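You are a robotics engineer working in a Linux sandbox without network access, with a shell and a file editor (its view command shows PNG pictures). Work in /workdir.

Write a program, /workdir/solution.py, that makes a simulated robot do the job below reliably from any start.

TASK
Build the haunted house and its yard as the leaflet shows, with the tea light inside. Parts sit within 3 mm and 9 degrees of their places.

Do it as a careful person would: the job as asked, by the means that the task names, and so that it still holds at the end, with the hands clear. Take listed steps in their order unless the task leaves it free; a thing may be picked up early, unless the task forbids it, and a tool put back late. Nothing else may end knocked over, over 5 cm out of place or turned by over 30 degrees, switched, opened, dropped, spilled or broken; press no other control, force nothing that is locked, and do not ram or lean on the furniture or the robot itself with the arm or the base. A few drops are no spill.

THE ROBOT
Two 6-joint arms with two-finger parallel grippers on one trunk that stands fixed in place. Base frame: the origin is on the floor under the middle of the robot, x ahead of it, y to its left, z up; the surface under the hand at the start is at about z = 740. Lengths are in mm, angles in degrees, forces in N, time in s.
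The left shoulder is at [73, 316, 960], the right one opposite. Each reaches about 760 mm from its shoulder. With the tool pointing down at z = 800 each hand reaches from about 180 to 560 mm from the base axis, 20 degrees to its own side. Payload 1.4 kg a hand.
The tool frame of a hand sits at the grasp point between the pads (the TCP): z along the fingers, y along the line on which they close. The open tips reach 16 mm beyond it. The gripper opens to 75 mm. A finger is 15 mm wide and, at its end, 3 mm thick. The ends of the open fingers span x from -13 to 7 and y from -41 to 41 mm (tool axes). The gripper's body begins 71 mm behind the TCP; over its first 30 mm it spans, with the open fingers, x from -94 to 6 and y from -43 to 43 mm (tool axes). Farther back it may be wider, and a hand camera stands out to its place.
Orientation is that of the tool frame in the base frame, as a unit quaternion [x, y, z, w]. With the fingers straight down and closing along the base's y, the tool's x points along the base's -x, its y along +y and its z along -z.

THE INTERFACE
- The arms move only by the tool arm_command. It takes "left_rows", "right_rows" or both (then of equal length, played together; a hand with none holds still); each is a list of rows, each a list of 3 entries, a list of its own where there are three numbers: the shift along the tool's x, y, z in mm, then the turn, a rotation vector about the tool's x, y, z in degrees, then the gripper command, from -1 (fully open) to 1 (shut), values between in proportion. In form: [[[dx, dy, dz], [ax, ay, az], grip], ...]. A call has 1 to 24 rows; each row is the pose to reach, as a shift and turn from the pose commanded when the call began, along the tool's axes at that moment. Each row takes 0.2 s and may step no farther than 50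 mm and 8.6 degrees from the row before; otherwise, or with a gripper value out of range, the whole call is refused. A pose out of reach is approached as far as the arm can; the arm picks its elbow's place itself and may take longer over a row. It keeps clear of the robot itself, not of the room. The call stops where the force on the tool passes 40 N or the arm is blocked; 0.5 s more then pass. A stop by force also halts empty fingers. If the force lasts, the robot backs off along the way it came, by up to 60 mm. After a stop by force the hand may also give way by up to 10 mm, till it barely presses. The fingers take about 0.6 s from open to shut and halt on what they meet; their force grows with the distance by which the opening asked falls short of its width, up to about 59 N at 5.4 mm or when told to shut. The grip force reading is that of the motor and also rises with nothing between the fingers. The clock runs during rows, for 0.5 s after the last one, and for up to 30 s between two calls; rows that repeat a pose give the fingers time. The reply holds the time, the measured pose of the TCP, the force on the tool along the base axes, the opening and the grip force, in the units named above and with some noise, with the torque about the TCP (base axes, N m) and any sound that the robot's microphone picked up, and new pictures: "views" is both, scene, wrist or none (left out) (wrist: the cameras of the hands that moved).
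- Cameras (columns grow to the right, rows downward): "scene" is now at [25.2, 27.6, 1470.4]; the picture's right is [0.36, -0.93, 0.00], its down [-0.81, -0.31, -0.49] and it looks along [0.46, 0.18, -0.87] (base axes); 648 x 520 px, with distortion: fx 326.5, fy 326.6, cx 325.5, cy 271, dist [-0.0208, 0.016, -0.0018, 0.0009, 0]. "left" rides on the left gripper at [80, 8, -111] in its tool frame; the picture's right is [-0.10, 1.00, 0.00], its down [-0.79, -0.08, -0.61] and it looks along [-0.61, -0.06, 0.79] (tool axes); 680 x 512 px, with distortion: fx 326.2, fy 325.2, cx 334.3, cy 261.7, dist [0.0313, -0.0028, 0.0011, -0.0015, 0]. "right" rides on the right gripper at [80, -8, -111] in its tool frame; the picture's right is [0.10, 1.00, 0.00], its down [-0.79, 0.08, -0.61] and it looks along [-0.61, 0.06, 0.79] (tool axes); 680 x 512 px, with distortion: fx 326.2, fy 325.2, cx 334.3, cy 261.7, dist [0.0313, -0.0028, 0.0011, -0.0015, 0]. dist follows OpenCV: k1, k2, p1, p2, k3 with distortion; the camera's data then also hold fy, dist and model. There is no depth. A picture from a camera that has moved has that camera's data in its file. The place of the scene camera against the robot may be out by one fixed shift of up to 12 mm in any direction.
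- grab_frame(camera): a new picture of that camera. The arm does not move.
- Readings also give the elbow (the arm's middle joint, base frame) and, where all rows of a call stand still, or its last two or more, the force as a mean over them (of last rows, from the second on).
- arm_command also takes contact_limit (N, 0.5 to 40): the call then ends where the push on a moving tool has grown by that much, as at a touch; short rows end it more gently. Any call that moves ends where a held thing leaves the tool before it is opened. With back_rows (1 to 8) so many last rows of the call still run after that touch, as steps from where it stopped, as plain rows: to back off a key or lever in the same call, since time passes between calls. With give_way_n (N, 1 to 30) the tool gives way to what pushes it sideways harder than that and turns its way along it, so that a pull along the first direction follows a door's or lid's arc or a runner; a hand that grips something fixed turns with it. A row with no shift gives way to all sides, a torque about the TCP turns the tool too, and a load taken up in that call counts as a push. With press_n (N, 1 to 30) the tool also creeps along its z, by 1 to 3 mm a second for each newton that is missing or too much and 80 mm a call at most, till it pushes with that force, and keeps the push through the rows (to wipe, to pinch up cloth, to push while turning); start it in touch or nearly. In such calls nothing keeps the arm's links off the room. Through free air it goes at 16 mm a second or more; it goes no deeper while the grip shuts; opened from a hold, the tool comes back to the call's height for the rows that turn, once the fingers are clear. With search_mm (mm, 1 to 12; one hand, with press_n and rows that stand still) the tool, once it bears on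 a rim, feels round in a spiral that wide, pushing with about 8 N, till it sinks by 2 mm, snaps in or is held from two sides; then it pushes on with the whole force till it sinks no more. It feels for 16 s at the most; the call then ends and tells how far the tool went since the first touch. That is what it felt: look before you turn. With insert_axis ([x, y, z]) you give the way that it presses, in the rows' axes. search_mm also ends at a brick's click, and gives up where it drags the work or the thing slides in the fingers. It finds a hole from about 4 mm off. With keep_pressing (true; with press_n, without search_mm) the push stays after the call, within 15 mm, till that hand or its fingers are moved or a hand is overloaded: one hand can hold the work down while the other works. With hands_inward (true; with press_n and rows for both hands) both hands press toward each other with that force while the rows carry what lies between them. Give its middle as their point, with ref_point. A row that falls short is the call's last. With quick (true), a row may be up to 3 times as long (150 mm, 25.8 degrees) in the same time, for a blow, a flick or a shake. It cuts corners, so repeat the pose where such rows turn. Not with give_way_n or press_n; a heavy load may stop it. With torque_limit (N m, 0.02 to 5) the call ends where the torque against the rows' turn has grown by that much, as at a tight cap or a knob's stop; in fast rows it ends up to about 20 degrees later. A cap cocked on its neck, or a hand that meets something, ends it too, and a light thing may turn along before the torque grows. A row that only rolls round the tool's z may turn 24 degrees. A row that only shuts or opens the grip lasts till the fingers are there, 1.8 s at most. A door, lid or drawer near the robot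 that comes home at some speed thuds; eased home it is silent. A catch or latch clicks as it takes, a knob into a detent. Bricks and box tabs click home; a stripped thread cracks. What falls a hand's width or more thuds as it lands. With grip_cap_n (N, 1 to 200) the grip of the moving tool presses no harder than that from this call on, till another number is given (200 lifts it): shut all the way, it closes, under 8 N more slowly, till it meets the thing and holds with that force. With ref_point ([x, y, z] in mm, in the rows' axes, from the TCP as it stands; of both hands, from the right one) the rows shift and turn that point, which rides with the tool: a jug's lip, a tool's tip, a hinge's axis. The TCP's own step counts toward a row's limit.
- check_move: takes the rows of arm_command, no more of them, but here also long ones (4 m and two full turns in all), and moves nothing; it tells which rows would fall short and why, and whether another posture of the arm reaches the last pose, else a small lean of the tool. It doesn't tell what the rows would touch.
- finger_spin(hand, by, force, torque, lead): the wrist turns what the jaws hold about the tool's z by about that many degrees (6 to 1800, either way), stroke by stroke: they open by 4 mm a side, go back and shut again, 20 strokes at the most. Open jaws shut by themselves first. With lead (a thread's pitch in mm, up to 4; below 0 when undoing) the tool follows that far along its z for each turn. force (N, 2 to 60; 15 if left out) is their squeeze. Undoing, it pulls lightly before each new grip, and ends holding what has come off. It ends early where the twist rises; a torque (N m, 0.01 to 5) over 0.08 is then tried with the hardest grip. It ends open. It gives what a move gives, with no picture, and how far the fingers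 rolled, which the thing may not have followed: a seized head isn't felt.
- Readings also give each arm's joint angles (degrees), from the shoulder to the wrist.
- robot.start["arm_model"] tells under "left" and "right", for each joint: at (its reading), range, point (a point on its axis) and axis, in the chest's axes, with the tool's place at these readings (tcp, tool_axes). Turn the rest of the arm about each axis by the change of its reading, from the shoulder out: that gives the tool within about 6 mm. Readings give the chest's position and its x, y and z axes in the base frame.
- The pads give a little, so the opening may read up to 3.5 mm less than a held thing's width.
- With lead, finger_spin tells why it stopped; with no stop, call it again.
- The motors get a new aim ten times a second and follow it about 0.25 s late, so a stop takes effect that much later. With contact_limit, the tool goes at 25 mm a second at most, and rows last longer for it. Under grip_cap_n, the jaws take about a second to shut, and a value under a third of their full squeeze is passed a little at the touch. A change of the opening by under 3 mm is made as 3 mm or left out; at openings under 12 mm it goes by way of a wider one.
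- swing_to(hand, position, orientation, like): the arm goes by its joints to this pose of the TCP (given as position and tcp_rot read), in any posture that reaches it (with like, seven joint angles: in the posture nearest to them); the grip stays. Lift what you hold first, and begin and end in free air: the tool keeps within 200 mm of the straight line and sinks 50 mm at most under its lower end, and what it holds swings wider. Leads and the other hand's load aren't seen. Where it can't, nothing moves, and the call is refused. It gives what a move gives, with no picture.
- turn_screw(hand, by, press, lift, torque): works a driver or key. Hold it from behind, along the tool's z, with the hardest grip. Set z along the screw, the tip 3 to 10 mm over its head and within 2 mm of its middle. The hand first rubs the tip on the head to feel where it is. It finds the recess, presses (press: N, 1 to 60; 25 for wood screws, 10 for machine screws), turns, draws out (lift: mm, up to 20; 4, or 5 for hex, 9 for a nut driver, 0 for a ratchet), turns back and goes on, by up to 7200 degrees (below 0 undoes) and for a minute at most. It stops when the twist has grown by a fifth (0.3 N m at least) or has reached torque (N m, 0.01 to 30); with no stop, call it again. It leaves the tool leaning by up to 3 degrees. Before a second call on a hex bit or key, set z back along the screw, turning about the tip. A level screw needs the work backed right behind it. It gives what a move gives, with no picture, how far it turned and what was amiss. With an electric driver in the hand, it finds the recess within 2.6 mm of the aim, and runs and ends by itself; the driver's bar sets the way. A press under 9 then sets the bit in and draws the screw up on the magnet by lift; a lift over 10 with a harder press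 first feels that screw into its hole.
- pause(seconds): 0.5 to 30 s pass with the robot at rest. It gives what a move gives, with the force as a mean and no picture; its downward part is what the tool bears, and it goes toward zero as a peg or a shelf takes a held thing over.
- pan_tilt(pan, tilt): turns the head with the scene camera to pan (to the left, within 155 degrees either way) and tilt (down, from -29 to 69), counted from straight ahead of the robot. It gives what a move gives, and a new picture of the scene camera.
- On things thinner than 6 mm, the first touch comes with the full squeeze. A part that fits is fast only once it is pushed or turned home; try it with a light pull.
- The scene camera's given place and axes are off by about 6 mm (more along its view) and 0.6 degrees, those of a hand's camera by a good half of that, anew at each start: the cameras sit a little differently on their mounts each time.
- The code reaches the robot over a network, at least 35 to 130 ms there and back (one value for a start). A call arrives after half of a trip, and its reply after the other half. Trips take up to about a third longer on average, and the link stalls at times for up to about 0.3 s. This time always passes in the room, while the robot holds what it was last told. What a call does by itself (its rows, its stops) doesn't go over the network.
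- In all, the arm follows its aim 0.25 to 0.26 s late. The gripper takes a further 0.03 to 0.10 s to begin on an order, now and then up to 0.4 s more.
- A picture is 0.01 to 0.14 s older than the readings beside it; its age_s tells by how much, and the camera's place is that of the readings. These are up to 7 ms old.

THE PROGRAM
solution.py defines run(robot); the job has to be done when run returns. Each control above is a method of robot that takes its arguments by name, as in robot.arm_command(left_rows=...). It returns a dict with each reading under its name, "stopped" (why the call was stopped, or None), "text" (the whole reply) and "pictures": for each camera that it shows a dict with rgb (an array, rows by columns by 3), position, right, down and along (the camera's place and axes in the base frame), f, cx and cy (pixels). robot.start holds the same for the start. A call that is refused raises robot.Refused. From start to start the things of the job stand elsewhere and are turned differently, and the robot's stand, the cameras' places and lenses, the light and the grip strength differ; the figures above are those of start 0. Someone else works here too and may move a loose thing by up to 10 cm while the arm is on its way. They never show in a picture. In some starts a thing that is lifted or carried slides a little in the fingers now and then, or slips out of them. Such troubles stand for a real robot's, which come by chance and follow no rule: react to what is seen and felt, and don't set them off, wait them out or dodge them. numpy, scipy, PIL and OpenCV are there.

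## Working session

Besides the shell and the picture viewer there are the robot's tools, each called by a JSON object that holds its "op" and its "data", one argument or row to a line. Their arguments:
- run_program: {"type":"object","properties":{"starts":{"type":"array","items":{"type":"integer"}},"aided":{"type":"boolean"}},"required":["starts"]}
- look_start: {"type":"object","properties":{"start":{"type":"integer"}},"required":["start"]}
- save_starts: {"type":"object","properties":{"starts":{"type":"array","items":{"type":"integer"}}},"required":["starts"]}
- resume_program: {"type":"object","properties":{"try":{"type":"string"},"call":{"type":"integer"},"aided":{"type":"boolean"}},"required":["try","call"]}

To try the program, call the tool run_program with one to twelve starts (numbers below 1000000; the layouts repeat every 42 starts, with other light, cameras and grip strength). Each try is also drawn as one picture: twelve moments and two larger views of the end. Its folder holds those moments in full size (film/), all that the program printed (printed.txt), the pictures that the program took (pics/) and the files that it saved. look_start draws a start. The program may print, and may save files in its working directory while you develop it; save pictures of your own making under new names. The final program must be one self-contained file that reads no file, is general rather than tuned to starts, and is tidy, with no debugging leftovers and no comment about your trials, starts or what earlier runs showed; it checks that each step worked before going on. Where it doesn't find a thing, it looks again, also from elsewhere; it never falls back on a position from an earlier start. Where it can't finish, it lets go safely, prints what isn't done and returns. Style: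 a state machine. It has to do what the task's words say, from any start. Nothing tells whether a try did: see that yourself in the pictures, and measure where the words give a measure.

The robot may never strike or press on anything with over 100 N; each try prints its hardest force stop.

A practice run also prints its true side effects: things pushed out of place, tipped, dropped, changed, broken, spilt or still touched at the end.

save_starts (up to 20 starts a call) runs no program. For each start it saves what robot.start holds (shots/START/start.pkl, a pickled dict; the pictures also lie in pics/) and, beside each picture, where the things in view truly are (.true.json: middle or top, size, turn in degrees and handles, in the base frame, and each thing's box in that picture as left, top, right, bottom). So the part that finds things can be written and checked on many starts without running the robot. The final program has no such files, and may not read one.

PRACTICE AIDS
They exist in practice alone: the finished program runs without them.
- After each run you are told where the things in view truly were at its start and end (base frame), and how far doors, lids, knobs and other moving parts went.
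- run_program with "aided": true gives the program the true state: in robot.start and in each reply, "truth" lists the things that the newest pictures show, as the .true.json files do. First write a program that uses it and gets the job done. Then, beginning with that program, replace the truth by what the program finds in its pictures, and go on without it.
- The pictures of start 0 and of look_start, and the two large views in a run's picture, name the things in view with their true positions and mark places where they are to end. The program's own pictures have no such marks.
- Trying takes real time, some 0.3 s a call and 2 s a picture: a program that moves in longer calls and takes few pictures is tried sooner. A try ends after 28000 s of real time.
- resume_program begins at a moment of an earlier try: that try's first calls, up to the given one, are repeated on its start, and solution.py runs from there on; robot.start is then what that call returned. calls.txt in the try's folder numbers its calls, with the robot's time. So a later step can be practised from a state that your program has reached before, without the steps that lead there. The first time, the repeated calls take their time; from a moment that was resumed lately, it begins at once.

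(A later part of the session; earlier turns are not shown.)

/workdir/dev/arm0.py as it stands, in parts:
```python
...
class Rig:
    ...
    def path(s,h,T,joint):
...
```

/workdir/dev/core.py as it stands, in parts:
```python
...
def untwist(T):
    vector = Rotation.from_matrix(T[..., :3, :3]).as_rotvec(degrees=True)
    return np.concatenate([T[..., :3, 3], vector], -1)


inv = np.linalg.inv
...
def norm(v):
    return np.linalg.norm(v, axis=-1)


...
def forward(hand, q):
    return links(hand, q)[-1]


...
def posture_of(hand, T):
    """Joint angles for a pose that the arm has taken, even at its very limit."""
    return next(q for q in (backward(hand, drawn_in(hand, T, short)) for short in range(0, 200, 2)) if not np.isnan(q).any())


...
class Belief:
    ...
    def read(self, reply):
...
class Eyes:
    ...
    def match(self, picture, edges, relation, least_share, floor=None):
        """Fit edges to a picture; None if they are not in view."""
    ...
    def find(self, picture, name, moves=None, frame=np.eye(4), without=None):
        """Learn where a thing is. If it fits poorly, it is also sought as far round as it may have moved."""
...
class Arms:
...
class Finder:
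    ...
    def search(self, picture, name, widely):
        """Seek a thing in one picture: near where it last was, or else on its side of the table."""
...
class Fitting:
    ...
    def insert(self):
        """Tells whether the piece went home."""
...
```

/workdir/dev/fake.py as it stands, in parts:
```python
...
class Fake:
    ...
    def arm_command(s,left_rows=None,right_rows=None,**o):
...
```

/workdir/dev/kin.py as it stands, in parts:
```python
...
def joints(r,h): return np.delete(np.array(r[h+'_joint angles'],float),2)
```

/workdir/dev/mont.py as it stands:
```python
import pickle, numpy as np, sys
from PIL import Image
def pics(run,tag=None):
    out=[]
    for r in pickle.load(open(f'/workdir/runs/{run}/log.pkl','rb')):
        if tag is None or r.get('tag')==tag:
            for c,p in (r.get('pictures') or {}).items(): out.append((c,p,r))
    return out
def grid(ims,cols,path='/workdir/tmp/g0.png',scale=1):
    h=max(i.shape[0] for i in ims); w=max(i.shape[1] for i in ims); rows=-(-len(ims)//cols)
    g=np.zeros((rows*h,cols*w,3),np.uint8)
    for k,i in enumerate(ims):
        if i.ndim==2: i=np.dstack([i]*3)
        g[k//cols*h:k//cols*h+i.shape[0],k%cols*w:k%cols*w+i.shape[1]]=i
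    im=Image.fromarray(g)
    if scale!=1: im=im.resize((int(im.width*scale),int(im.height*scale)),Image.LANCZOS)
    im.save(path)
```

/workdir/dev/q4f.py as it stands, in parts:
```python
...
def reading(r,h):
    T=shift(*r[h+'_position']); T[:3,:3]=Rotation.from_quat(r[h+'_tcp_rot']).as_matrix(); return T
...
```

View /workdir/tmp/g0.png

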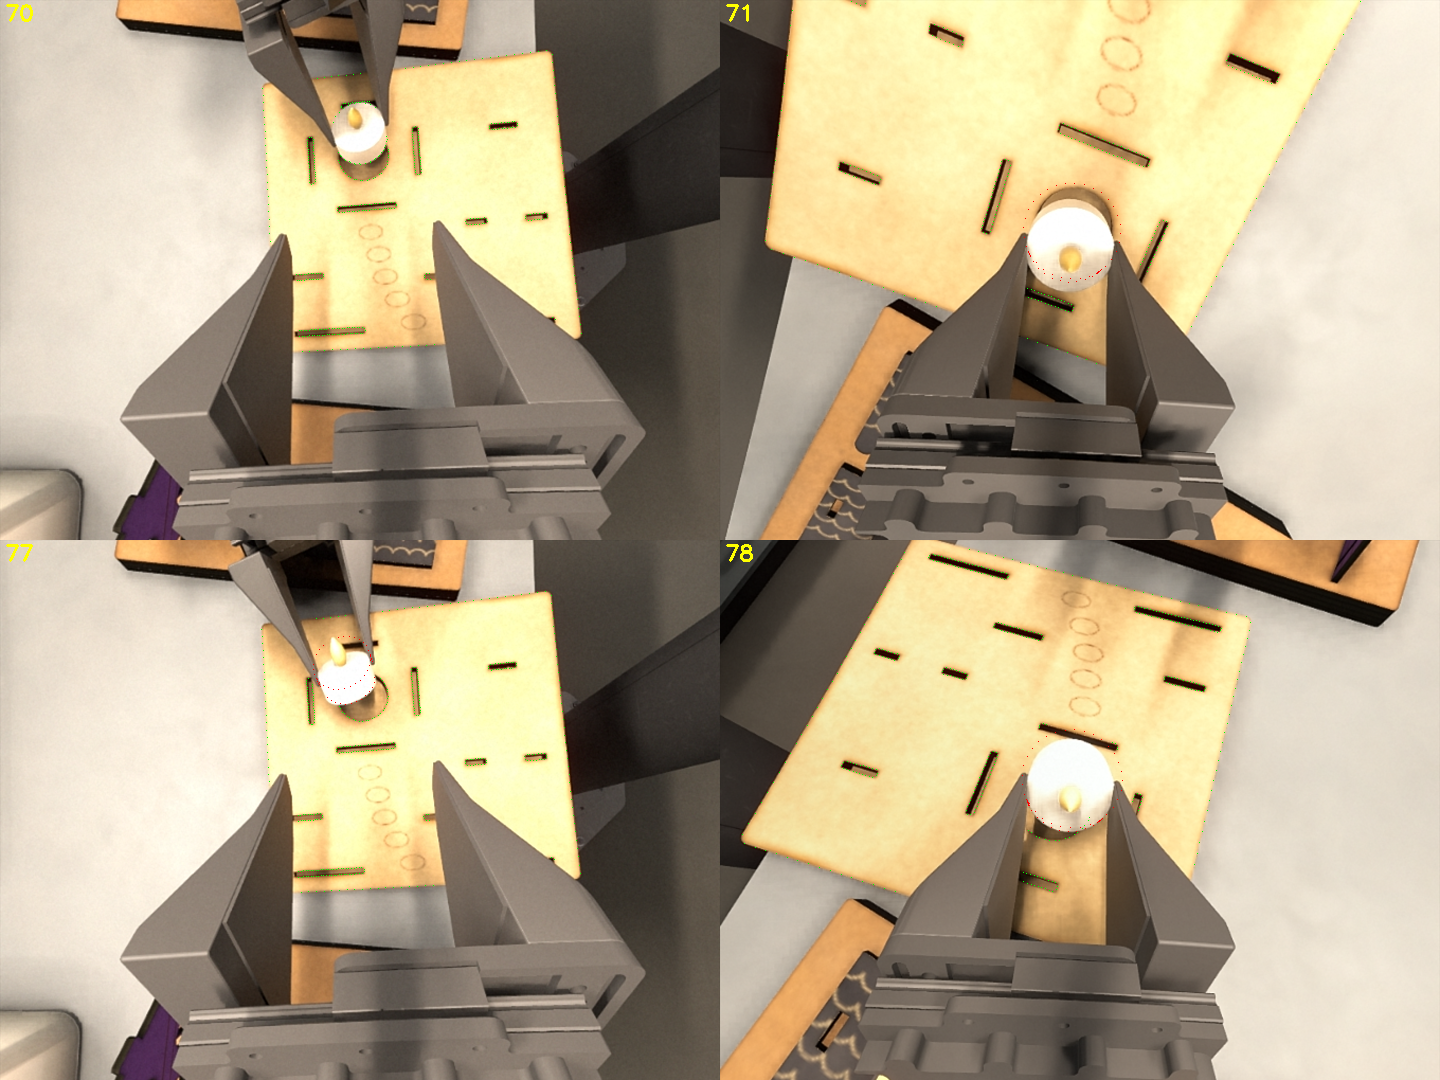

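```bash
cd /workdir; cat > solution.py <<'E'
import sys; sys.path.insert(0,'/workdir/dev')
from load import *
def run(robot):
    b=Belief(); A=Arms(robot,b,np.random.default_rng(0)); h='right'
    def show(tag,r):
        q=posture_of(h,A.aims[h]); a=b.arms[h]
        print(tag,'cmd',np.round(q[1:6],1),'| off',np.round(a.joints[1:6]-q[1:6],1),'pos',np.round(a.reading[:3,3]-A.aims[h][:3,3]),'z',round(a.reading[2,3]),'F',r.get('right_contact_force'),'STOP' if r.get('stopped') else '',[r[k] for k in r if 'reach' in k])
    def series(tag,qs):
        q0=np.array(qs[0],float); aim=forward(h,q0)
        r=robot.swing_to(hand=h,position=aim[:3,3].tolist(),like=np.insert(q0,2,0).tolist(),orientation=Rotation.from_matrix(aim[:3,:3]).as_quat().tolist())
        b.read(r); A.aims[h]=aim; show(tag,r)
        for q in qs[1:]:
            T=forward(h,np.array(q,float)); st=untwist(inv(A.aims[h])@T)
            r=robot.arm_command(right_rows=[[(st[:3]*k/2).tolist(),(st[3:]*k/2).tolist(),0.44] for k in (1,2)]); b.read(r); A.aims[h]=T; show(' ',r)
            if r['stopped']: break
    series('wrist',[[0,35,62,w,59,-83] for w in (68,72,76,79,82,85,87)])
    series('elbow',[[0,45+(45-e)*.49,e,45+(45-e)*.51,59,-83] for e in (45,38,33,29,26,23,20,17)])
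    series('both roll0',[[0,45+(45-e)*.49,e,72+(45-e)*.51,90,0] for e in (45,38,33,29,26,23,20)])
    series('both',[[0,45+(45-e)*.49,e,72+(45-e)*.51,59,-83] for e in (45,38,33,29,26,23,20)])
E
cd dev; cat > t_slip.py <<'E'
import glob,re,numpy as np
rows=[]
for f in sorted(glob.glob('/workdir/runs/0[34]*_start*/log.txt')):
    state=None; cur=None; L=open(f).read().split('\n')
    for i,l in enumerate(L):
        m=re.match(r'\s*[\d.]+ #\d+ ([A-Z]+) (.*) cpu',l)
        if m: state=m[1]
        m=re.match(r'\s*[\d.]+ #\d+\s+hop (.*) (left|right) grasp',l)
        if m: cur,hand=m[1],m[2][0]
        m=re.match(r'\s*[\d.]+ #(\d+)\s+([lr]) (.*): ok sh ([\d.]+) am (\d+) su (\d+) d \[(.*)\]',l)
        if m and state=='FIT' and m[3]==cur:
            d=np.array(m[7].split(),float)
            if np.linalg.norm(d[:3])>5 or np.linalg.norm(d[3:])>7:
                prev=[re.search(r'sh ([\d.]+) am (\d+)',x)[1] for x in L[i-2:i] if cur in x and '(' in x]
                nxt=next((x for x in L[i+1:i+14] if f' {hand} {cur}: ' in x and '(' not in x),'')
                rows.append((np.linalg.norm(d[3:]),f.split('/')[3],m[1],cur,'own' if m[2]==hand else 'watch',prev,'am',m[5],'su',m[6],d,nxt[nxt.find(': '):][:22]))
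rows.sort(key=lambda r:-r[0]); print(len(rows))
for r in rows[:45]: print(*r[1:])
E
python3 t_slip.py
```

```text
27
041_start551 106 tea light watch ['0.22', '0.71'] am 40 su 22 [ -1.2  -2.2 -10.9 -26.2  15.2   0.1] : ok sh 0.68 am 39 su 
041_start551 70 tea light watch ['0.66', '0.89'] am 48 su 20 [ -0.2  -1.4  11.9  24.6 -14.2   0. ] : NO sh 0.10 am 7 su 1
035_start449 738 left roof board watch ['0.52', '0.69'] am 95 su 5 [-3.7 -0.7 -0.4 -0.2 17.6 -0.1] : ok sh 0.75 am 221 su
035_start449 739 left roof board own ['0.39', '0.75'] am 221 su 4 [  5.   -0.    1.8  -0.  -17.6   0.1] : ok sh 0.77 am 231 su
036_start460 105 tea light watch ['0.57', '0.81'] am 39 su 3 [ 2.6  3.7  8.7  9.2 -5.3 -0. ] : ok sh 0.83 am 48 su 
031_start423 52 tea light watch ['0.51', '0.70'] am 29 su 2 [-3.4  2.  -2.   5.3  8.2  0. ] : NO sh 0.46 am 22 su 
036_start460 36 tea light watch ['0.57', '0.72'] am 28 su 9 [ -2.   -2.6 -18.1  -6.6   3.9  -0. ] : ok sh 0.56 am 28 su 
030_start367 280 left roof board watch ['0.56', '0.78'] am 79 su 33 [ 0.3 -2.1 -5.5 -5.7  0.7 -0.4] : NO sh 0.26 am 75 su 
030_start373 107 right wall watch ['0.86', '0.87'] am 197 su 2 [ 4.1 -0.5 -7.2 -0.  -5.7 -0.1] : ok sh 0.56 am 88 su 
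037_start510 316 door gable watch ['0.71', '0.82'] am 161 su 3 [ 0.8  0.4  6.8  0.1 -4.1 -0.3] : ok sh 0.73 am 153 su
041_start555 281 right roof board watch ['0.48', '0.74'] am 33 su 3 [-1.2 -0.1  9.9  0.1  3.9 -0.2] : NO sh 0.29 am 83 su 
030_start336 101 right wall watch ['0.80'] am 201 su 24 [ 0.9 -0.6 -5.7 -0.1 -2.9 -0.1] : ok sh 0.71 am 115 su
030_start367 615 ghost watch ['0.64', '0.62'] am 54 su 29 [ 2.5  1.5 -6.5  0.2 -2.6  0. ] : ok sh 0.81 am 68 su 
041_start562 427 tall tree watch ['0.67', '0.67'] am 118 su 13 [ 6.8 -0.4 -3.4 -0.  -2.4  0. ] : ok sh 0.92 am 163 su
041_start562 614 right fence watch ['0.98'] am 69 su 18 [-4.1  1.  -4.3  0.2  1.9  0.3] : ok sh 0.88 am 85 su 
035_start437 67 left wall watch ['0.83', '0.83'] am 191 su 4 [ 0.9  0.9 -6.3 -0.2  1.9 -0.1] : ok sh 0.92 am 219 su
030_start372 101 left wall watch ['0.85', '0.88'] am 211 su 3 [ 2.6 -1.1 -7.5 -0.1 -1.6 -0.2] : ok sh 0.66 am 90 su 
036_start460 94 tea light own ['0.79'] am 34 su 24 [-2.1 -3.5  5.  -1.2  0.7  0. ] : ok sh 0.86 am 30 su 
030_start336 134 window gable watch ['0.89'] am 226 su 11 [-3.8 -0.2 -3.6  0.1  1.3 -0.3] : ok sh 0.91 am 252 su
041_start550 393 tall tree watch ['0.58', '0.66'] am 128 su 20 [ 3.7 -0.2 -5.7 -0.  -1.2 -0.1] : ok sh 0.88 am 144 su
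035_start446 64 left wall watch ['0.77'] am 158 su 18 [ 1.1 -0.  -6.  -0.1 -0.8  0. ] : ok sh 0.89 am 213 su
030_start373 487 ghost watch ['0.92'] am 60 su 13 [-1.8 -0.2 -4.8  0.1  0.7  0.1] : ok sh 0.79 am 71 su 
030_start352 151 window gable watch ['0.73', '0.71'] am 296 su 15 [ 4.8 -1.9 -0.4 -0.4  0.  -0.5] : ok sh 0.86 am 113 su
041_start564 407 tall tree watch ['0.64', '0.81'] am 59 su 2 [-0.2  0.8 -7.5  0.5  0.3 -0.1] : NO sh 0.50 am 36 su 
041_start564 405 tall tree watch ['0.62', '0.83'] am 61 su 2 [-0.2  0.8 -7.6  0.4  0.3 -0.1] : ok sh 0.53 am 35 su 
031_start429 625 left fence watch ['0.90'] am 76 su 19 [-5.2 -0.7 -1.3  0.1 -0.1  0.4] : ok sh 0.74 am 76 su 
041_start551 210 window gable watch ['0.80'] am 240 su 12 [-4.9  1.4 -1.2  0.2  0.3 -0.1] : ok sh 0.85 am 207 su
```

{"op": "resume_program", "data": {
  "try": "042_start610",
  "call": 584
}}

```text
start 610: the program ran to its end; ended at 976 s after 28 calls; force stops 3, the hardest at 40 N; side effects: none; picture: runs/046_start610/film.png
truly, at the start (base frame, mm): yard base middle [535.0, 162.0, 746.0], turned -92.0 degrees; side wall middle [442.0, 499.0, 783.0], turned -91.0 degrees; side wall middle [440.0, 363.0, 783.0], turned -91.0 degrees; window gable middle [600.0, 360.0, 805.0], turned -91.0 degrees; door gable middle [602.0, 496.0, 805.0], turned -91.0 degrees; chimney ridge middle [377.0, 486.0, 775.0], turned -91.0 degrees; bat cutout middle [375.0, 352.0, 765.0], turned -91.0 degrees; forked tree middle [517.0, 490.0, 800.0], turned -91.0 degrees; tall tree middle [515.0, 370.0, 805.0], turned -91.0 degrees; gravestone cutout middle [513.0, -6.0, 768.0], turned -88.0 degrees; gravestone cutout middle [517.0, -141.0, 768.0], turned -88.0 degrees; ghost cutout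 middle [515.0, -76.0, 777.0], turned -88.0 degrees; yard pumpkin middle [519.0, -208.0, 770.0], turned -88.0 degrees; picket fence middle [584.0, -48.0, 767.0], turned -88.0 degrees; picket fence middle [588.0, -168.0, 767.0], turned -88.0 degrees; roof board middle [334.0, -11.0, 762.0], turned 177.0 degrees
truly, at the end (base frame, mm): yard base middle [452.0, 164.0, 746.0], turned -91.0 degrees; side wall middle [495.0, 240.0, 783.0], turned -1.0 degrees; side wall middle [494.0, 156.0, 783.0], turned -1.0 degrees; window gable middle [536.0, 198.0, 806.0], turned -91.0 degrees; door gable middle [452.0, 199.0, 806.0], turned -91.0 degrees; chimney ridge middle [485.0, 198.0, 875.0], turned -1.0 degrees; bat cutout middle [432.0, 199.0, 880.0], turned -91.0 degrees; forked tree middle [506.0, 89.0, 800.0], turned -91.0 degrees; tall tree middle [506.0, 89.0, 813.0], turned 0.0 degrees; gravestone cutout middle [433.0, 116.0, 768.0], turned -91.0 degrees; gravestone cutout middle [433.0, 72.0, 768.0], turned -91.0 degrees; ghost cutout middle [401.0, 250.0, 777.0], turned -91.0 degrees; yard pumpkin middle [394.0, 142.0, 770.0], turned -91.0 degrees; picket fence middle [357.0, 235.0, 768.0], turned -91.0 degrees; picket fence middle [588.0, -168.0, 767.0], turned -88.0 degrees; roof board middle [494.0, 158.0, 848.0], turned -91.0 degrees
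  []
elbow cmd [ 45.  45.  45.  59. -83.] | off [-0.3  1.3 -0.  -0.1  0.1] pos [-3.  2. -6.] z 1028 F [-1.9, -0.9, -2.4]  []
  cmd [ 48.4  38.   48.6  59.  -83. ] | off [-0.2  0.1  0.  -0.1  0.1] pos [-0.  1.  1.] z 1039 F [-13.9, 0.5, -5.5]  []
  cmd [ 50.9  33.   51.1  59.  -83. ] | off [-0.2  0.4 -0.  -0.1  0.1] pos [-1.  1. -1.] z 1038 F [-9.8, -0.2, -5.4]  []
  cmd [ 52.8  29.   53.2  59.  -83. ] | off [-0.   0.3  0.2 -0.1  0.1] pos [-1.  1. -2.] z 1038 F [-10.8, 0.7, -5.4]  []
  cmd [ 54.3  26.   54.7  59.  -83. ] | off [-0.3  0.3  0.  -0.1  0. ] pos [-1.  1.  1.] z 1042 F [-10.3, 0.1, -4.2]  []
  cmd [ 55.8  23.   56.2  59.  -83. ] | off [-0.1  1.6  0.2 -0.1  0. ] pos [ -3.   1. -10.] z 1032 F [-19.2, 0.5, -9.2]  []
  cmd [ 57.2  20.   57.8  59.  -83. ] | off [-0.3  6.1 -0.7 -0.1  0.1] pos [ -7.   3. -36.] z 1007 F [3.4, -0.2, 0.5] STOP []
both roll0 cmd [45. 45. 72. 90.  0.] | off [ 1.  -0.9  1.2 -0.4 -0.3] pos [-2.  2. -4.] z 960 F [12.4, -0.6, 4.3]  []
  cmd [48.4 38.  75.6 90.   0. ] | off [-0.1 -0.5 -0.4 -0.4 -0.3] pos [3. 2. 4.] z 972 F [-3.0, 0.3, -0.8]  []
  cmd [50.9 33.  78.1 90.   0. ] | off [ 0.  -0.  -0.  -0.2 -0.1] pos [-0.  1. -0.] z 970 F [-9.9, 0.3, -4.6]  []
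  cmd [52.8 29.  80.2 90.   0. ] | off [-0.2  0.8 -2.1 -0.2 -0.1] pos [ 7.  1. -0.] z 971 F [-9.4, -0.2, -3.3]  []
  cmd [54.3 26.  81.7 90.   0. ] | off [-1.   1.8 -4.6 -0.2 -0.1] pos [15.  1.  3.] z 976 F [-10.2, 0.4, -4.7]  []
  cmd [55.8 23.  83.2 90.   0. ] | off [-0.6  0.6 -8.3 -0.2 -0.1] pos [33.  1.  9.] z 982 F [-10.3, 0.8, -5.9]  []
  cmd [57.3 20.  84.8 90.   0. ] | off [  0.4   5.1 -10.8  -0.3  -0.1] pos [ 33.   2. -20.] z 953 F [4.3, 1.0, -1.0] STOP []
both cmd [ 45.  45.  72.  59. -83.] | off [0.8 0.1 0.7 0.3 0.6] pos [-3.  0. -9.] z 969 F [12.7, -1.1, 3.0]  []
  cmd [ 48.4  38.   75.6  59.  -83. ] | off [-1.   0.2 -1.   0.2  0.1] pos [ 3. -0.  9.] z 990 F [1.4, -0.1, 1.7]  []
  cmd [ 50.9  33.   78.1  59.  -83. ] | off [-0.9  1.7 -1.2  0.2  0.1] pos [-0. -0. -0.] z 983 F [-5.1, 0.8, -3.3]  []
  cmd [ 52.8  29.   80.2  59.  -83. ] | off [-1.   2.1 -1.3  0.2  0.1] pos [-0. -0. -0.] z 984 F [-7.6, 0.4, -3.6]  []
  cmd [ 54.3  26.   81.7  59.  -83. ] | off [-0.9  1.7 -4.2  0.2  0. ] pos [12. -1.  5.] z 990 F [-9.2, 0.8, -6.4]  []
  cmd [ 55.8  23.   83.2  59.  -83. ] | off [-1.2  2.  -7.3  0.2  0. ] pos [24. -1. 10.] z 996 F [-10.3, 1.2, -5.8]  []
  cmd [ 57.3  20.   84.8  59.  -83. ] | off [-1.9  4.7 -9.5  0.2  0. ] pos [26. -0.  5.] z 991 F [-16.5, 1.4, -10.0]  []
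```

```bash
cd /workdir; cp dev/final_042.py solution.py; cmp dev/final_042.py dev/core.py && echo same; wc -l solution.py; ls dev; ls runs | tail -30
```

```text
same
2740 solution.py
__pycache__
arm0.py
basefit.py
basegeo.npy
build.sh
calfit.py
core.py
dr.py
e1.py
e2.py
e3.py
ed.py
exp.py
exp_hook.py
exp_roof.py
exptab.py
f1.py
f2.py
fake.py
fence.py
final_042.py
fing.py
fing2.py
fing3.py
flat.py
flat2.py
flat3.py
flat4.py
flips.py
fric.py
fric2.py
fric3.py
gl.py
h_doubt.py
harness.py
hk.py
hk2.py
hooks.py
hov.py
ia.py
ins.py
jumps.py
kin.py
kinfit.py
laps.py
lay
lay.py
lg
load.py
m1.py
m10.py
m11.py
m12.py
m13.py
m14.py
m2.py
m20.py
m21.py
m22.py
m3.py
m4.py
m5.py
m6.py
m7.py
m8.py
m9.py
mont.py
mount_left.npy
mount_right.npy
o1.py
ortho.py
plan.py
pre.pkl
q4.py
q4b.py
q4c.py
q4d.py
q4e.py
q4f.py
reach.py
reach2.py
reach3.py
replay.py
runs.py
sec.py
shapes.py
show.py
smoke.py
src
src_bak_020
src_bak_021
src_bak_022
src_bak_024
src_bak_025
src_bak_026
src_bak_027
src_bak_030
src_bak_031
src_bak_035
src_bak_036
src_bak_037
src_bak_039
steps.py
stub.py
t_cal.py
t_force.py
t_gab.py
t_lag.py
t_off.py
t_scene.py
t_sight.py
t_sight2.py
t_sightstat.py
t_slip.py
t_stretch.py
t_surv.py
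t_zero.py
vis0.py
why.py
039_start522
040_start510
041_start547
041_start548
041_start549
041_start550
041_start551
041_start552
041_start555
041_start556
041_start558
041_start559
041_start562
041_start564
042_start588
042_start595
042_start596
042_start599
042_start602
042_start605
042_start607
042_start608
042_start609
042_start610
042_start612
042_start614
043_start610
044_start610
045_start610
046_start610
```

```bash
cd /workdir/dev; cat src/10_geometry* src/30_belief*
```

```text
"""Builds the haunted house and its yard from the kit, in the leaflet's order, with the tea light inside.

The pieces' outlines are fitted to the pictures; one Kalman filter learns from these fits where the things
are and how the arms' readings err. One hand takes each piece and leads it into its joint, while the other
hand's camera watches. `Job`, at the end of the file, is the state machine.
"""

import copy
import itertools
import math
from collections import Counter
from contextlib import suppress
from dataclasses import dataclass, replace
from enum import Enum, auto
from functools import cached_property, lru_cache

import cv2
import numpy as np
from scipy.sparse.csgraph import dijkstra
from scipy.spatial import ConvexHull
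from scipy.spatial.transform import Rotation

# --------------------------------------------------------------------------
# Poses (4 x 4 matrices; mm and degrees)
# --------------------------------------------------------------------------


def turn(axis, degrees):
    """Turn about a coordinate axis; an array of angles gives an array of poses."""
    angle = np.radians(degrees)
    i, j = (axis + 1) % 3, (axis + 2) % 3
    T = np.zeros(np.shape(angle) + (4, 4))
    T[..., axis, axis] = T[..., 3, 3] = 1
    T[..., i, i] = T[..., j, j] = np.cos(angle)
    T[..., j, i] = np.sin(angle)
    T[..., i, j] = -T[..., j, i]
    return T


def shift(x=0.0, y=0.0, z=0.0):
    T = np.eye(4)
    T[:3, 3] = x, y, z
    return T


def twist(v):
    """Pose from a shift and a rotation vector (six numbers, or rows of six)."""
    v = np.asarray(v, float)
    T = np.zeros(v.shape[:-1] + (4, 4))
    if v.ndim == 1:
        T[:3, :3] = cv2.Rodrigues(np.radians(v[3:]))[0]
    else:
        T[:, :3, :3] = Rotation.from_rotvec(v[:, 3:], degrees=True).as_matrix()
    T[..., :3, 3] = v[..., :3]
    T[..., 3, 3] = 1
    return T


def untwist(T):
    vector = Rotation.from_matrix(T[..., :3, :3]).as_rotvec(degrees=True)
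    return np.concatenate([T[..., :3, 3], vector], -1)


inv = np.linalg.inv


def apply(T, points):
    """Points (n, 3) moved by a pose, or by each of an array of poses."""
    return np.asarray(points, float) @ np.swapaxes(T[..., :3, :3], -1, -2) + T[..., None, :3, 3]


def norm(v):
    return np.linalg.norm(v, axis=-1)


def unit(v):
    return v / np.maximum(norm(v), 1e-9)[..., None]


def gap(A, B):
    """Distance and angle between two poses."""
    d = untwist(inv(A) @ B)
    return norm(d[..., :3]), norm(d[..., 3:])


def heading(T):
    return math.degrees(math.atan2(T[1, 0], T[0, 0]))


def tilt_of(T):
    return math.degrees(math.acos(min(1.0, T[2, 2])))


def flat(x, y, z, yaw):
    return shift(x, y, z) @ turn(2, yaw)


# --------------------------------------------------------------------------
# The robot
# --------------------------------------------------------------------------

SIDE = {"left": 1.0, "right": -1.0}
OTHER = {"left": "right", "right": "left"}
SHOULDER = np.array([60.0, 300.0, 960.0])
SHOULDER_OUT, UPPER_ARM, FOREARM, ELBOW_OUT, WRIST = 20.0, 264.0, 245.0, 60.0, 73.7
HAND = np.array([44.1, 0.0, 166.5])
JOINT_RANGE = np.array([[-148, 173], [-88, 118], [2, 175], [-88, 88], [2, 178], [-118, 118.0]])
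FULL_OPENING = 75.0
DOWN = turn(1, 180)


def links(hand, q):
    """Frames of the six joints and of the tool, for one posture or rows of them."""
    s, q = SIDE[hand], np.asarray(q, float)
    steps = (shift(*SHOULDER * (1, s, 1)) @ turn(2, -s * q[..., 0]),
             shift(x=SHOULDER_OUT) @ turn(1, q[..., 1]),
             shift(z=UPPER_ARM) @ turn(1, q[..., 2]),
             shift(-ELBOW_OUT, 0, FOREARM) @ turn(1, q[..., 3]),
             shift(z=WRIST) @ turn(0, s * (90 - q[..., 4])),
             turn(2, -s * q[..., 5]),
             shift(*HAND))
    frames = [steps[0]]
    for step in steps[1:]:
        frames.append(frames[-1] @ step)
    return frames


def forward(hand, q):
    return links(hand, q)[-1]


def backward(hand, T):
    """Joint angles for a tool pose or an array of them; NaN where it is too far."""
    s = SIDE[hand]
    wrist = T[..., :3, 3] - T[..., :3, 0] * HAND[0] - T[..., :3, 2] * HAND[2] - SHOULDER * (1, s, 1)
    azimuth = np.arctan2(wrist[..., 1], wrist[..., 0])
    cos, sin = np.cos(azimuth), np.sin(azimuth)
    sideways = cos[..., None] * T[..., 1, :3] - sin[..., None] * T[..., 0, :3]
    pitch = np.arctan2(cos * T[..., 0, 2] + sin * T[..., 1, 2], T[..., 2, 2]) % (2 * math.pi)
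    lean, roll = np.arcsin(np.clip(-sideways[..., 2], -1, 1)), np.arctan2(sideways[..., 0], sideways[..., 1])
    out = np.hypot(wrist[..., 0], wrist[..., 1]) - SHOULDER_OUT - WRIST * np.sin(pitch)
    up = wrist[..., 2] - WRIST * np.cos(pitch)
    fore = math.hypot(FOREARM, ELBOW_OUT)
    cosine = (out**2 + up**2 - UPPER_ARM**2 - fore**2) / (2 * UPPER_ARM * fore)
    bend = np.arccos(np.where(abs(cosine) <= 1, cosine, np.nan))
    shoulder = np.arctan2(out, up) - np.arctan2(fore * np.sin(bend), UPPER_ARM + fore * cosine)
    elbow = bend + math.atan2(ELBOW_OUT, FOREARM)
    return np.degrees(np.stack([-s * azimuth, shoulder, elbow, pitch - shoulder - elbow, math.pi / 2 - s * lean, -s * roll], -1))


def drawn_in(hand, T, distance):
    """A tool pose, shifted toward the shoulder."""
    return shift(*distance * unit(SHOULDER * (1, SIDE[hand], 1) - apply(T, [-HAND])[0])) @ T


def posture_of(hand, T):
    """Joint angles for a pose that the arm has taken, even at its very limit."""
    return next(q for q in (backward(hand, drawn_in(hand, T, short)) for short in range(0, 200, 2)) if not np.isnan(q).any())


def slack(q):
    """Degrees left to the nearest joint stop, or half the millimetres to a stretched arm; negative out of reach."""
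    room = np.minimum(q - JOINT_RANGE[:, 0], JOINT_RANGE[:, 1] - q).min(-1)
    bend = q[..., 2] - math.degrees(math.atan2(ELBOW_OUT, FOREARM))
    return np.nan_to_num(np.minimum(room, (0.0196 * bend * abs(bend) - 1) / 2), nan=-90.0)


def hand_weight_torques(hand, q):
    """About the four joints that the hand's weight bends."""
    frames = links(hand, q)
    middle = apply(frames[-1], [(-35, 0, -110)])[..., 0, :]
    axes = [frames[j][..., :3, 1] for j in (1, 2, 3)] + [-SIDE[hand] * frames[4][..., :3, 0]]
    return np.stack([(axis * np.cross(middle - frames[j + 1][..., :3, 3], (0, 0, -0.012))).sum(-1)
                     for j, axis in enumerate(axes)], -1)


def camera_mount(hand):
    return shift(80.4, 7.9 * SIDE[hand], -111.3) @ turn(2, 90 + 5.6 * SIDE[hand]) @ turn(0, -37.76)
# --------------------------------------------------------------------------
# What is known: one Kalman filter over the arms' errors and the things' poses
# --------------------------------------------------------------------------

ARM_ERRORS = {  # block: spread before anything is seen
    "stand": [2.5, 2.5, 1.5, 0.2, 0.2, 0.3],
    "zero": [0.7, 1.0, 1.0, 2.0, 2.0, 3.0],
    "gain": [0.15, 0.3, 0.2, 0.25, 0.25, 0.15],
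    "sag": [0.1, 0.15, 0.4, 0.5],
    "wobble": [0.04, 0.04, 0.05, 0.15, 0.1, 0.12],
    "mount": [2.3, 2.0, 4.5, 0.3, 0.3, 0.3],
}
MIDDLE_POSTURE = np.array([0, 40, 70, 60, 90, 0.0])
BACKLASH, WRIST_STOP = 0.125, 87.0


@dataclass
class Thing:
    kind: str
    parent: str  # a thing, a hand or None for the room
    nominal: np.ndarray


@dataclass
class ArmState:
    reading: np.ndarray = None
    joints: np.ndarray = None
    opening: float = FULL_OPENING
    play: float = 0.0  # how far the first joint's link trails its motor


class Belief:
    def __init__(self):
        self.blocks, self.x, self.P = {}, np.zeros(0), np.zeros((0, 0))
        self.things, self.keep_out = {}, []
        self.arms = {hand: ArmState() for hand in SIDE}
        for hand in SIDE:
            for block, spread in ARM_ERRORS.items():
                self.restart((hand, block), spread)
        self.restart(("scene", "mount"), [7, 7, 10, 0.6, 0.6, 0.6])

    def restart(self, key, spread):
        if key not in self.blocks:
            self.blocks[key] = np.arange(len(spread)) + len(self.x)
            self.x, self.P = np.pad(self.x, (0, len(spread))), np.pad(self.P, (0, len(spread)))
        at = self.blocks[key]
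        self.x[at] = self.P[at] = self.P[:, at] = 0
        self.P[at, at] = np.square(spread)

    def loosen(self, name, spread, frame=np.eye(4)):
        """Allow for a small move of a thing, along and about the axes of a frame within it."""
        at = self.blocks[name]
        moves = untwist(frame @ twist(0.01 * np.diag(spread)) @ inv(frame)) * 100
        self.P[np.ix_(at, at)] += moves.T @ moves

    def spread(self, name):
        at = self.blocks[name]
        return np.sqrt(self.P[at, at])

    def put(self, name, parent, pose, spread):
        """Believe a thing to be at a pose in its parent's frame."""
        self.things[name] = Thing(kind_of(name), parent, pose)
        self.restart(name, spread)

    def attach(self, name, parent, spread):
        self.put(name, parent, inv(self.pose(parent)) @ self.pose(name), spread)

    def children(self, parent):
        return [name for name, thing in self.things.items() if thing.parent == parent]

    def read(self, reply):
        for hand, arm in self.arms.items():
            if hand + "_position" not in reply:
                continue
            reading = shift(*reply[hand + "_position"])
            reading[:3, :3] = Rotation.from_quat(reply[hand + "_tcp_rot"]).as_matrix()
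            joints = np.delete(np.array(reply[hand + "_joint angles"], float), 2)
            if arm.joints is not None:
                self._follow(hand, joints - arm.joints)
            arm.reading, arm.joints = reading, joints
            arm.opening = reply[hand + "_grip_width"]

    def _follow(self, hand, moved):
        """A moving arm takes up its backlash and forgets its last small errors."""
        arm = self.arms[hand]
        arm.play = float(np.clip(arm.play - moved[0], -BACKLASH, BACKLASH))
        kept = np.exp(-np.maximum(abs(moved) - 0.1, 0) / 3 - max(norm(moved) - 0.2, 0) / 25)
        at = self.blocks[hand, "wobble"]
        self.x[at] *= kept
        self.P[at] *= kept[:, None]
        self.P[:, at] *= kept
        self.P[at, at] += (1 - kept**2) * np.square(ARM_ERRORS["wobble"])

    def joint_errors(self, hand, q, x, play):
        part = {block: x[..., self.blocks[hand, block]] for block in ARM_ERRORS}
        errors = part["zero"] + part["wobble"] + part["gain"] * np.radians(q - MIDDLE_POSTURE)
        errors[..., 0] += play
        errors[..., 1:5] += part["sag"] * hand_weight_torques(hand, q)
        return errors

    def stand(self, hand, x):
        shoulder = shift(*SHOULDER * (1, SIDE[hand], 1))
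        return shoulder @ twist(x[..., self.blocks[hand, "stand"]]) @ inv(shoulder)

    def correction(self, hand, q, x=None, play=0.0):
        """The pose that turns a tool reading at this posture into the tool's true pose."""
        x = self.x if x is None else x
        return self.stand(hand, x) @ forward(hand, q + self.joint_errors(hand, q, x, play)) @ inv(forward(hand, q))

    def tools(self, hand, postures):
        """Where the tool truly is when the joints read so."""
        return self.stand(hand, self.x) @ forward(hand, postures + self.joint_errors(hand, postures, self.x, 0.0))

    def postures(self, hand, tools):
        """About what the joints read when the tool is truly at these poses."""
        return backward(hand, inv(self.stand(hand, self.x)) @ tools) - self.x[self.blocks[hand, "zero"]]

    def posture(self, hand, tool):
        """Just what they read at one pose."""
        q = self.postures(hand, tool)
        return q + self.x[self.blocks[hand, "zero"]] - self.joint_errors(hand, q, self.x, self.arms[hand].play)

    def slack(self, hand, postures):
        """The slack of postures as they are read; a wrist that reads too little meets its stop sooner."""
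        return np.fmin(slack(postures), WRIST_STOP - postures[..., 3] - self.x[self.blocks[hand, "zero"][3]])

    def pose(self, name, x=None):
        """True pose of a thing or a tool in the room; rows of states give an array of poses."""
        x = self.x if x is None else x
        if name is None:
            return np.eye(4)
        if name in SIDE:
            arm = self.arms[name]
            return self.correction(name, arm.joints, x, arm.play) @ arm.reading
        return self.pose(self.things[name].parent, x) @ self.local(name, x)

    def local(self, name, x=None):
        return self.things[name].nominal @ twist((self.x if x is None else x)[..., self.blocks[name]])

    def mount(self, hand, x=None):
        return camera_mount(hand) @ twist((self.x if x is None else x)[..., self.blocks[hand, "mount"]])

    def camera(self, picture, x=None):
        x = self.x if x is None else x
        if picture.camera in SIDE:
            return self.pose(picture.camera, x) @ self.mount(picture.camera, x)
        return picture.given @ twist(x[..., self.blocks["scene", "mount"]])

    def predict(self, relation):
        """A pose that depends on the state: its value, Jacobian and covariance."""
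        poses = relation(np.vstack([self.x, self.x + 1e-3 * np.eye(len(self.x))]))
        H = untwist(inv(poses[0]) @ poses[1:]).T / 1e-3
        return poses[0], H, H @ self.P @ H.T + np.diag([1e-3] * 3 + [1e-4] * 3)

    def learn(self, relation, H, prior, found, posterior):
        """Take over the pose and covariance that a measurement gave for a relation."""
        gain = self.P @ H.T @ inv(prior)
        for _ in range(3):
            self.x = self.x + gain @ untwist(inv(relation(self.x)) @ found)
        self.P = self.P - gain @ (prior - posterior) @ gain.T
        self.P = (self.P + self.P.T) / 2
```

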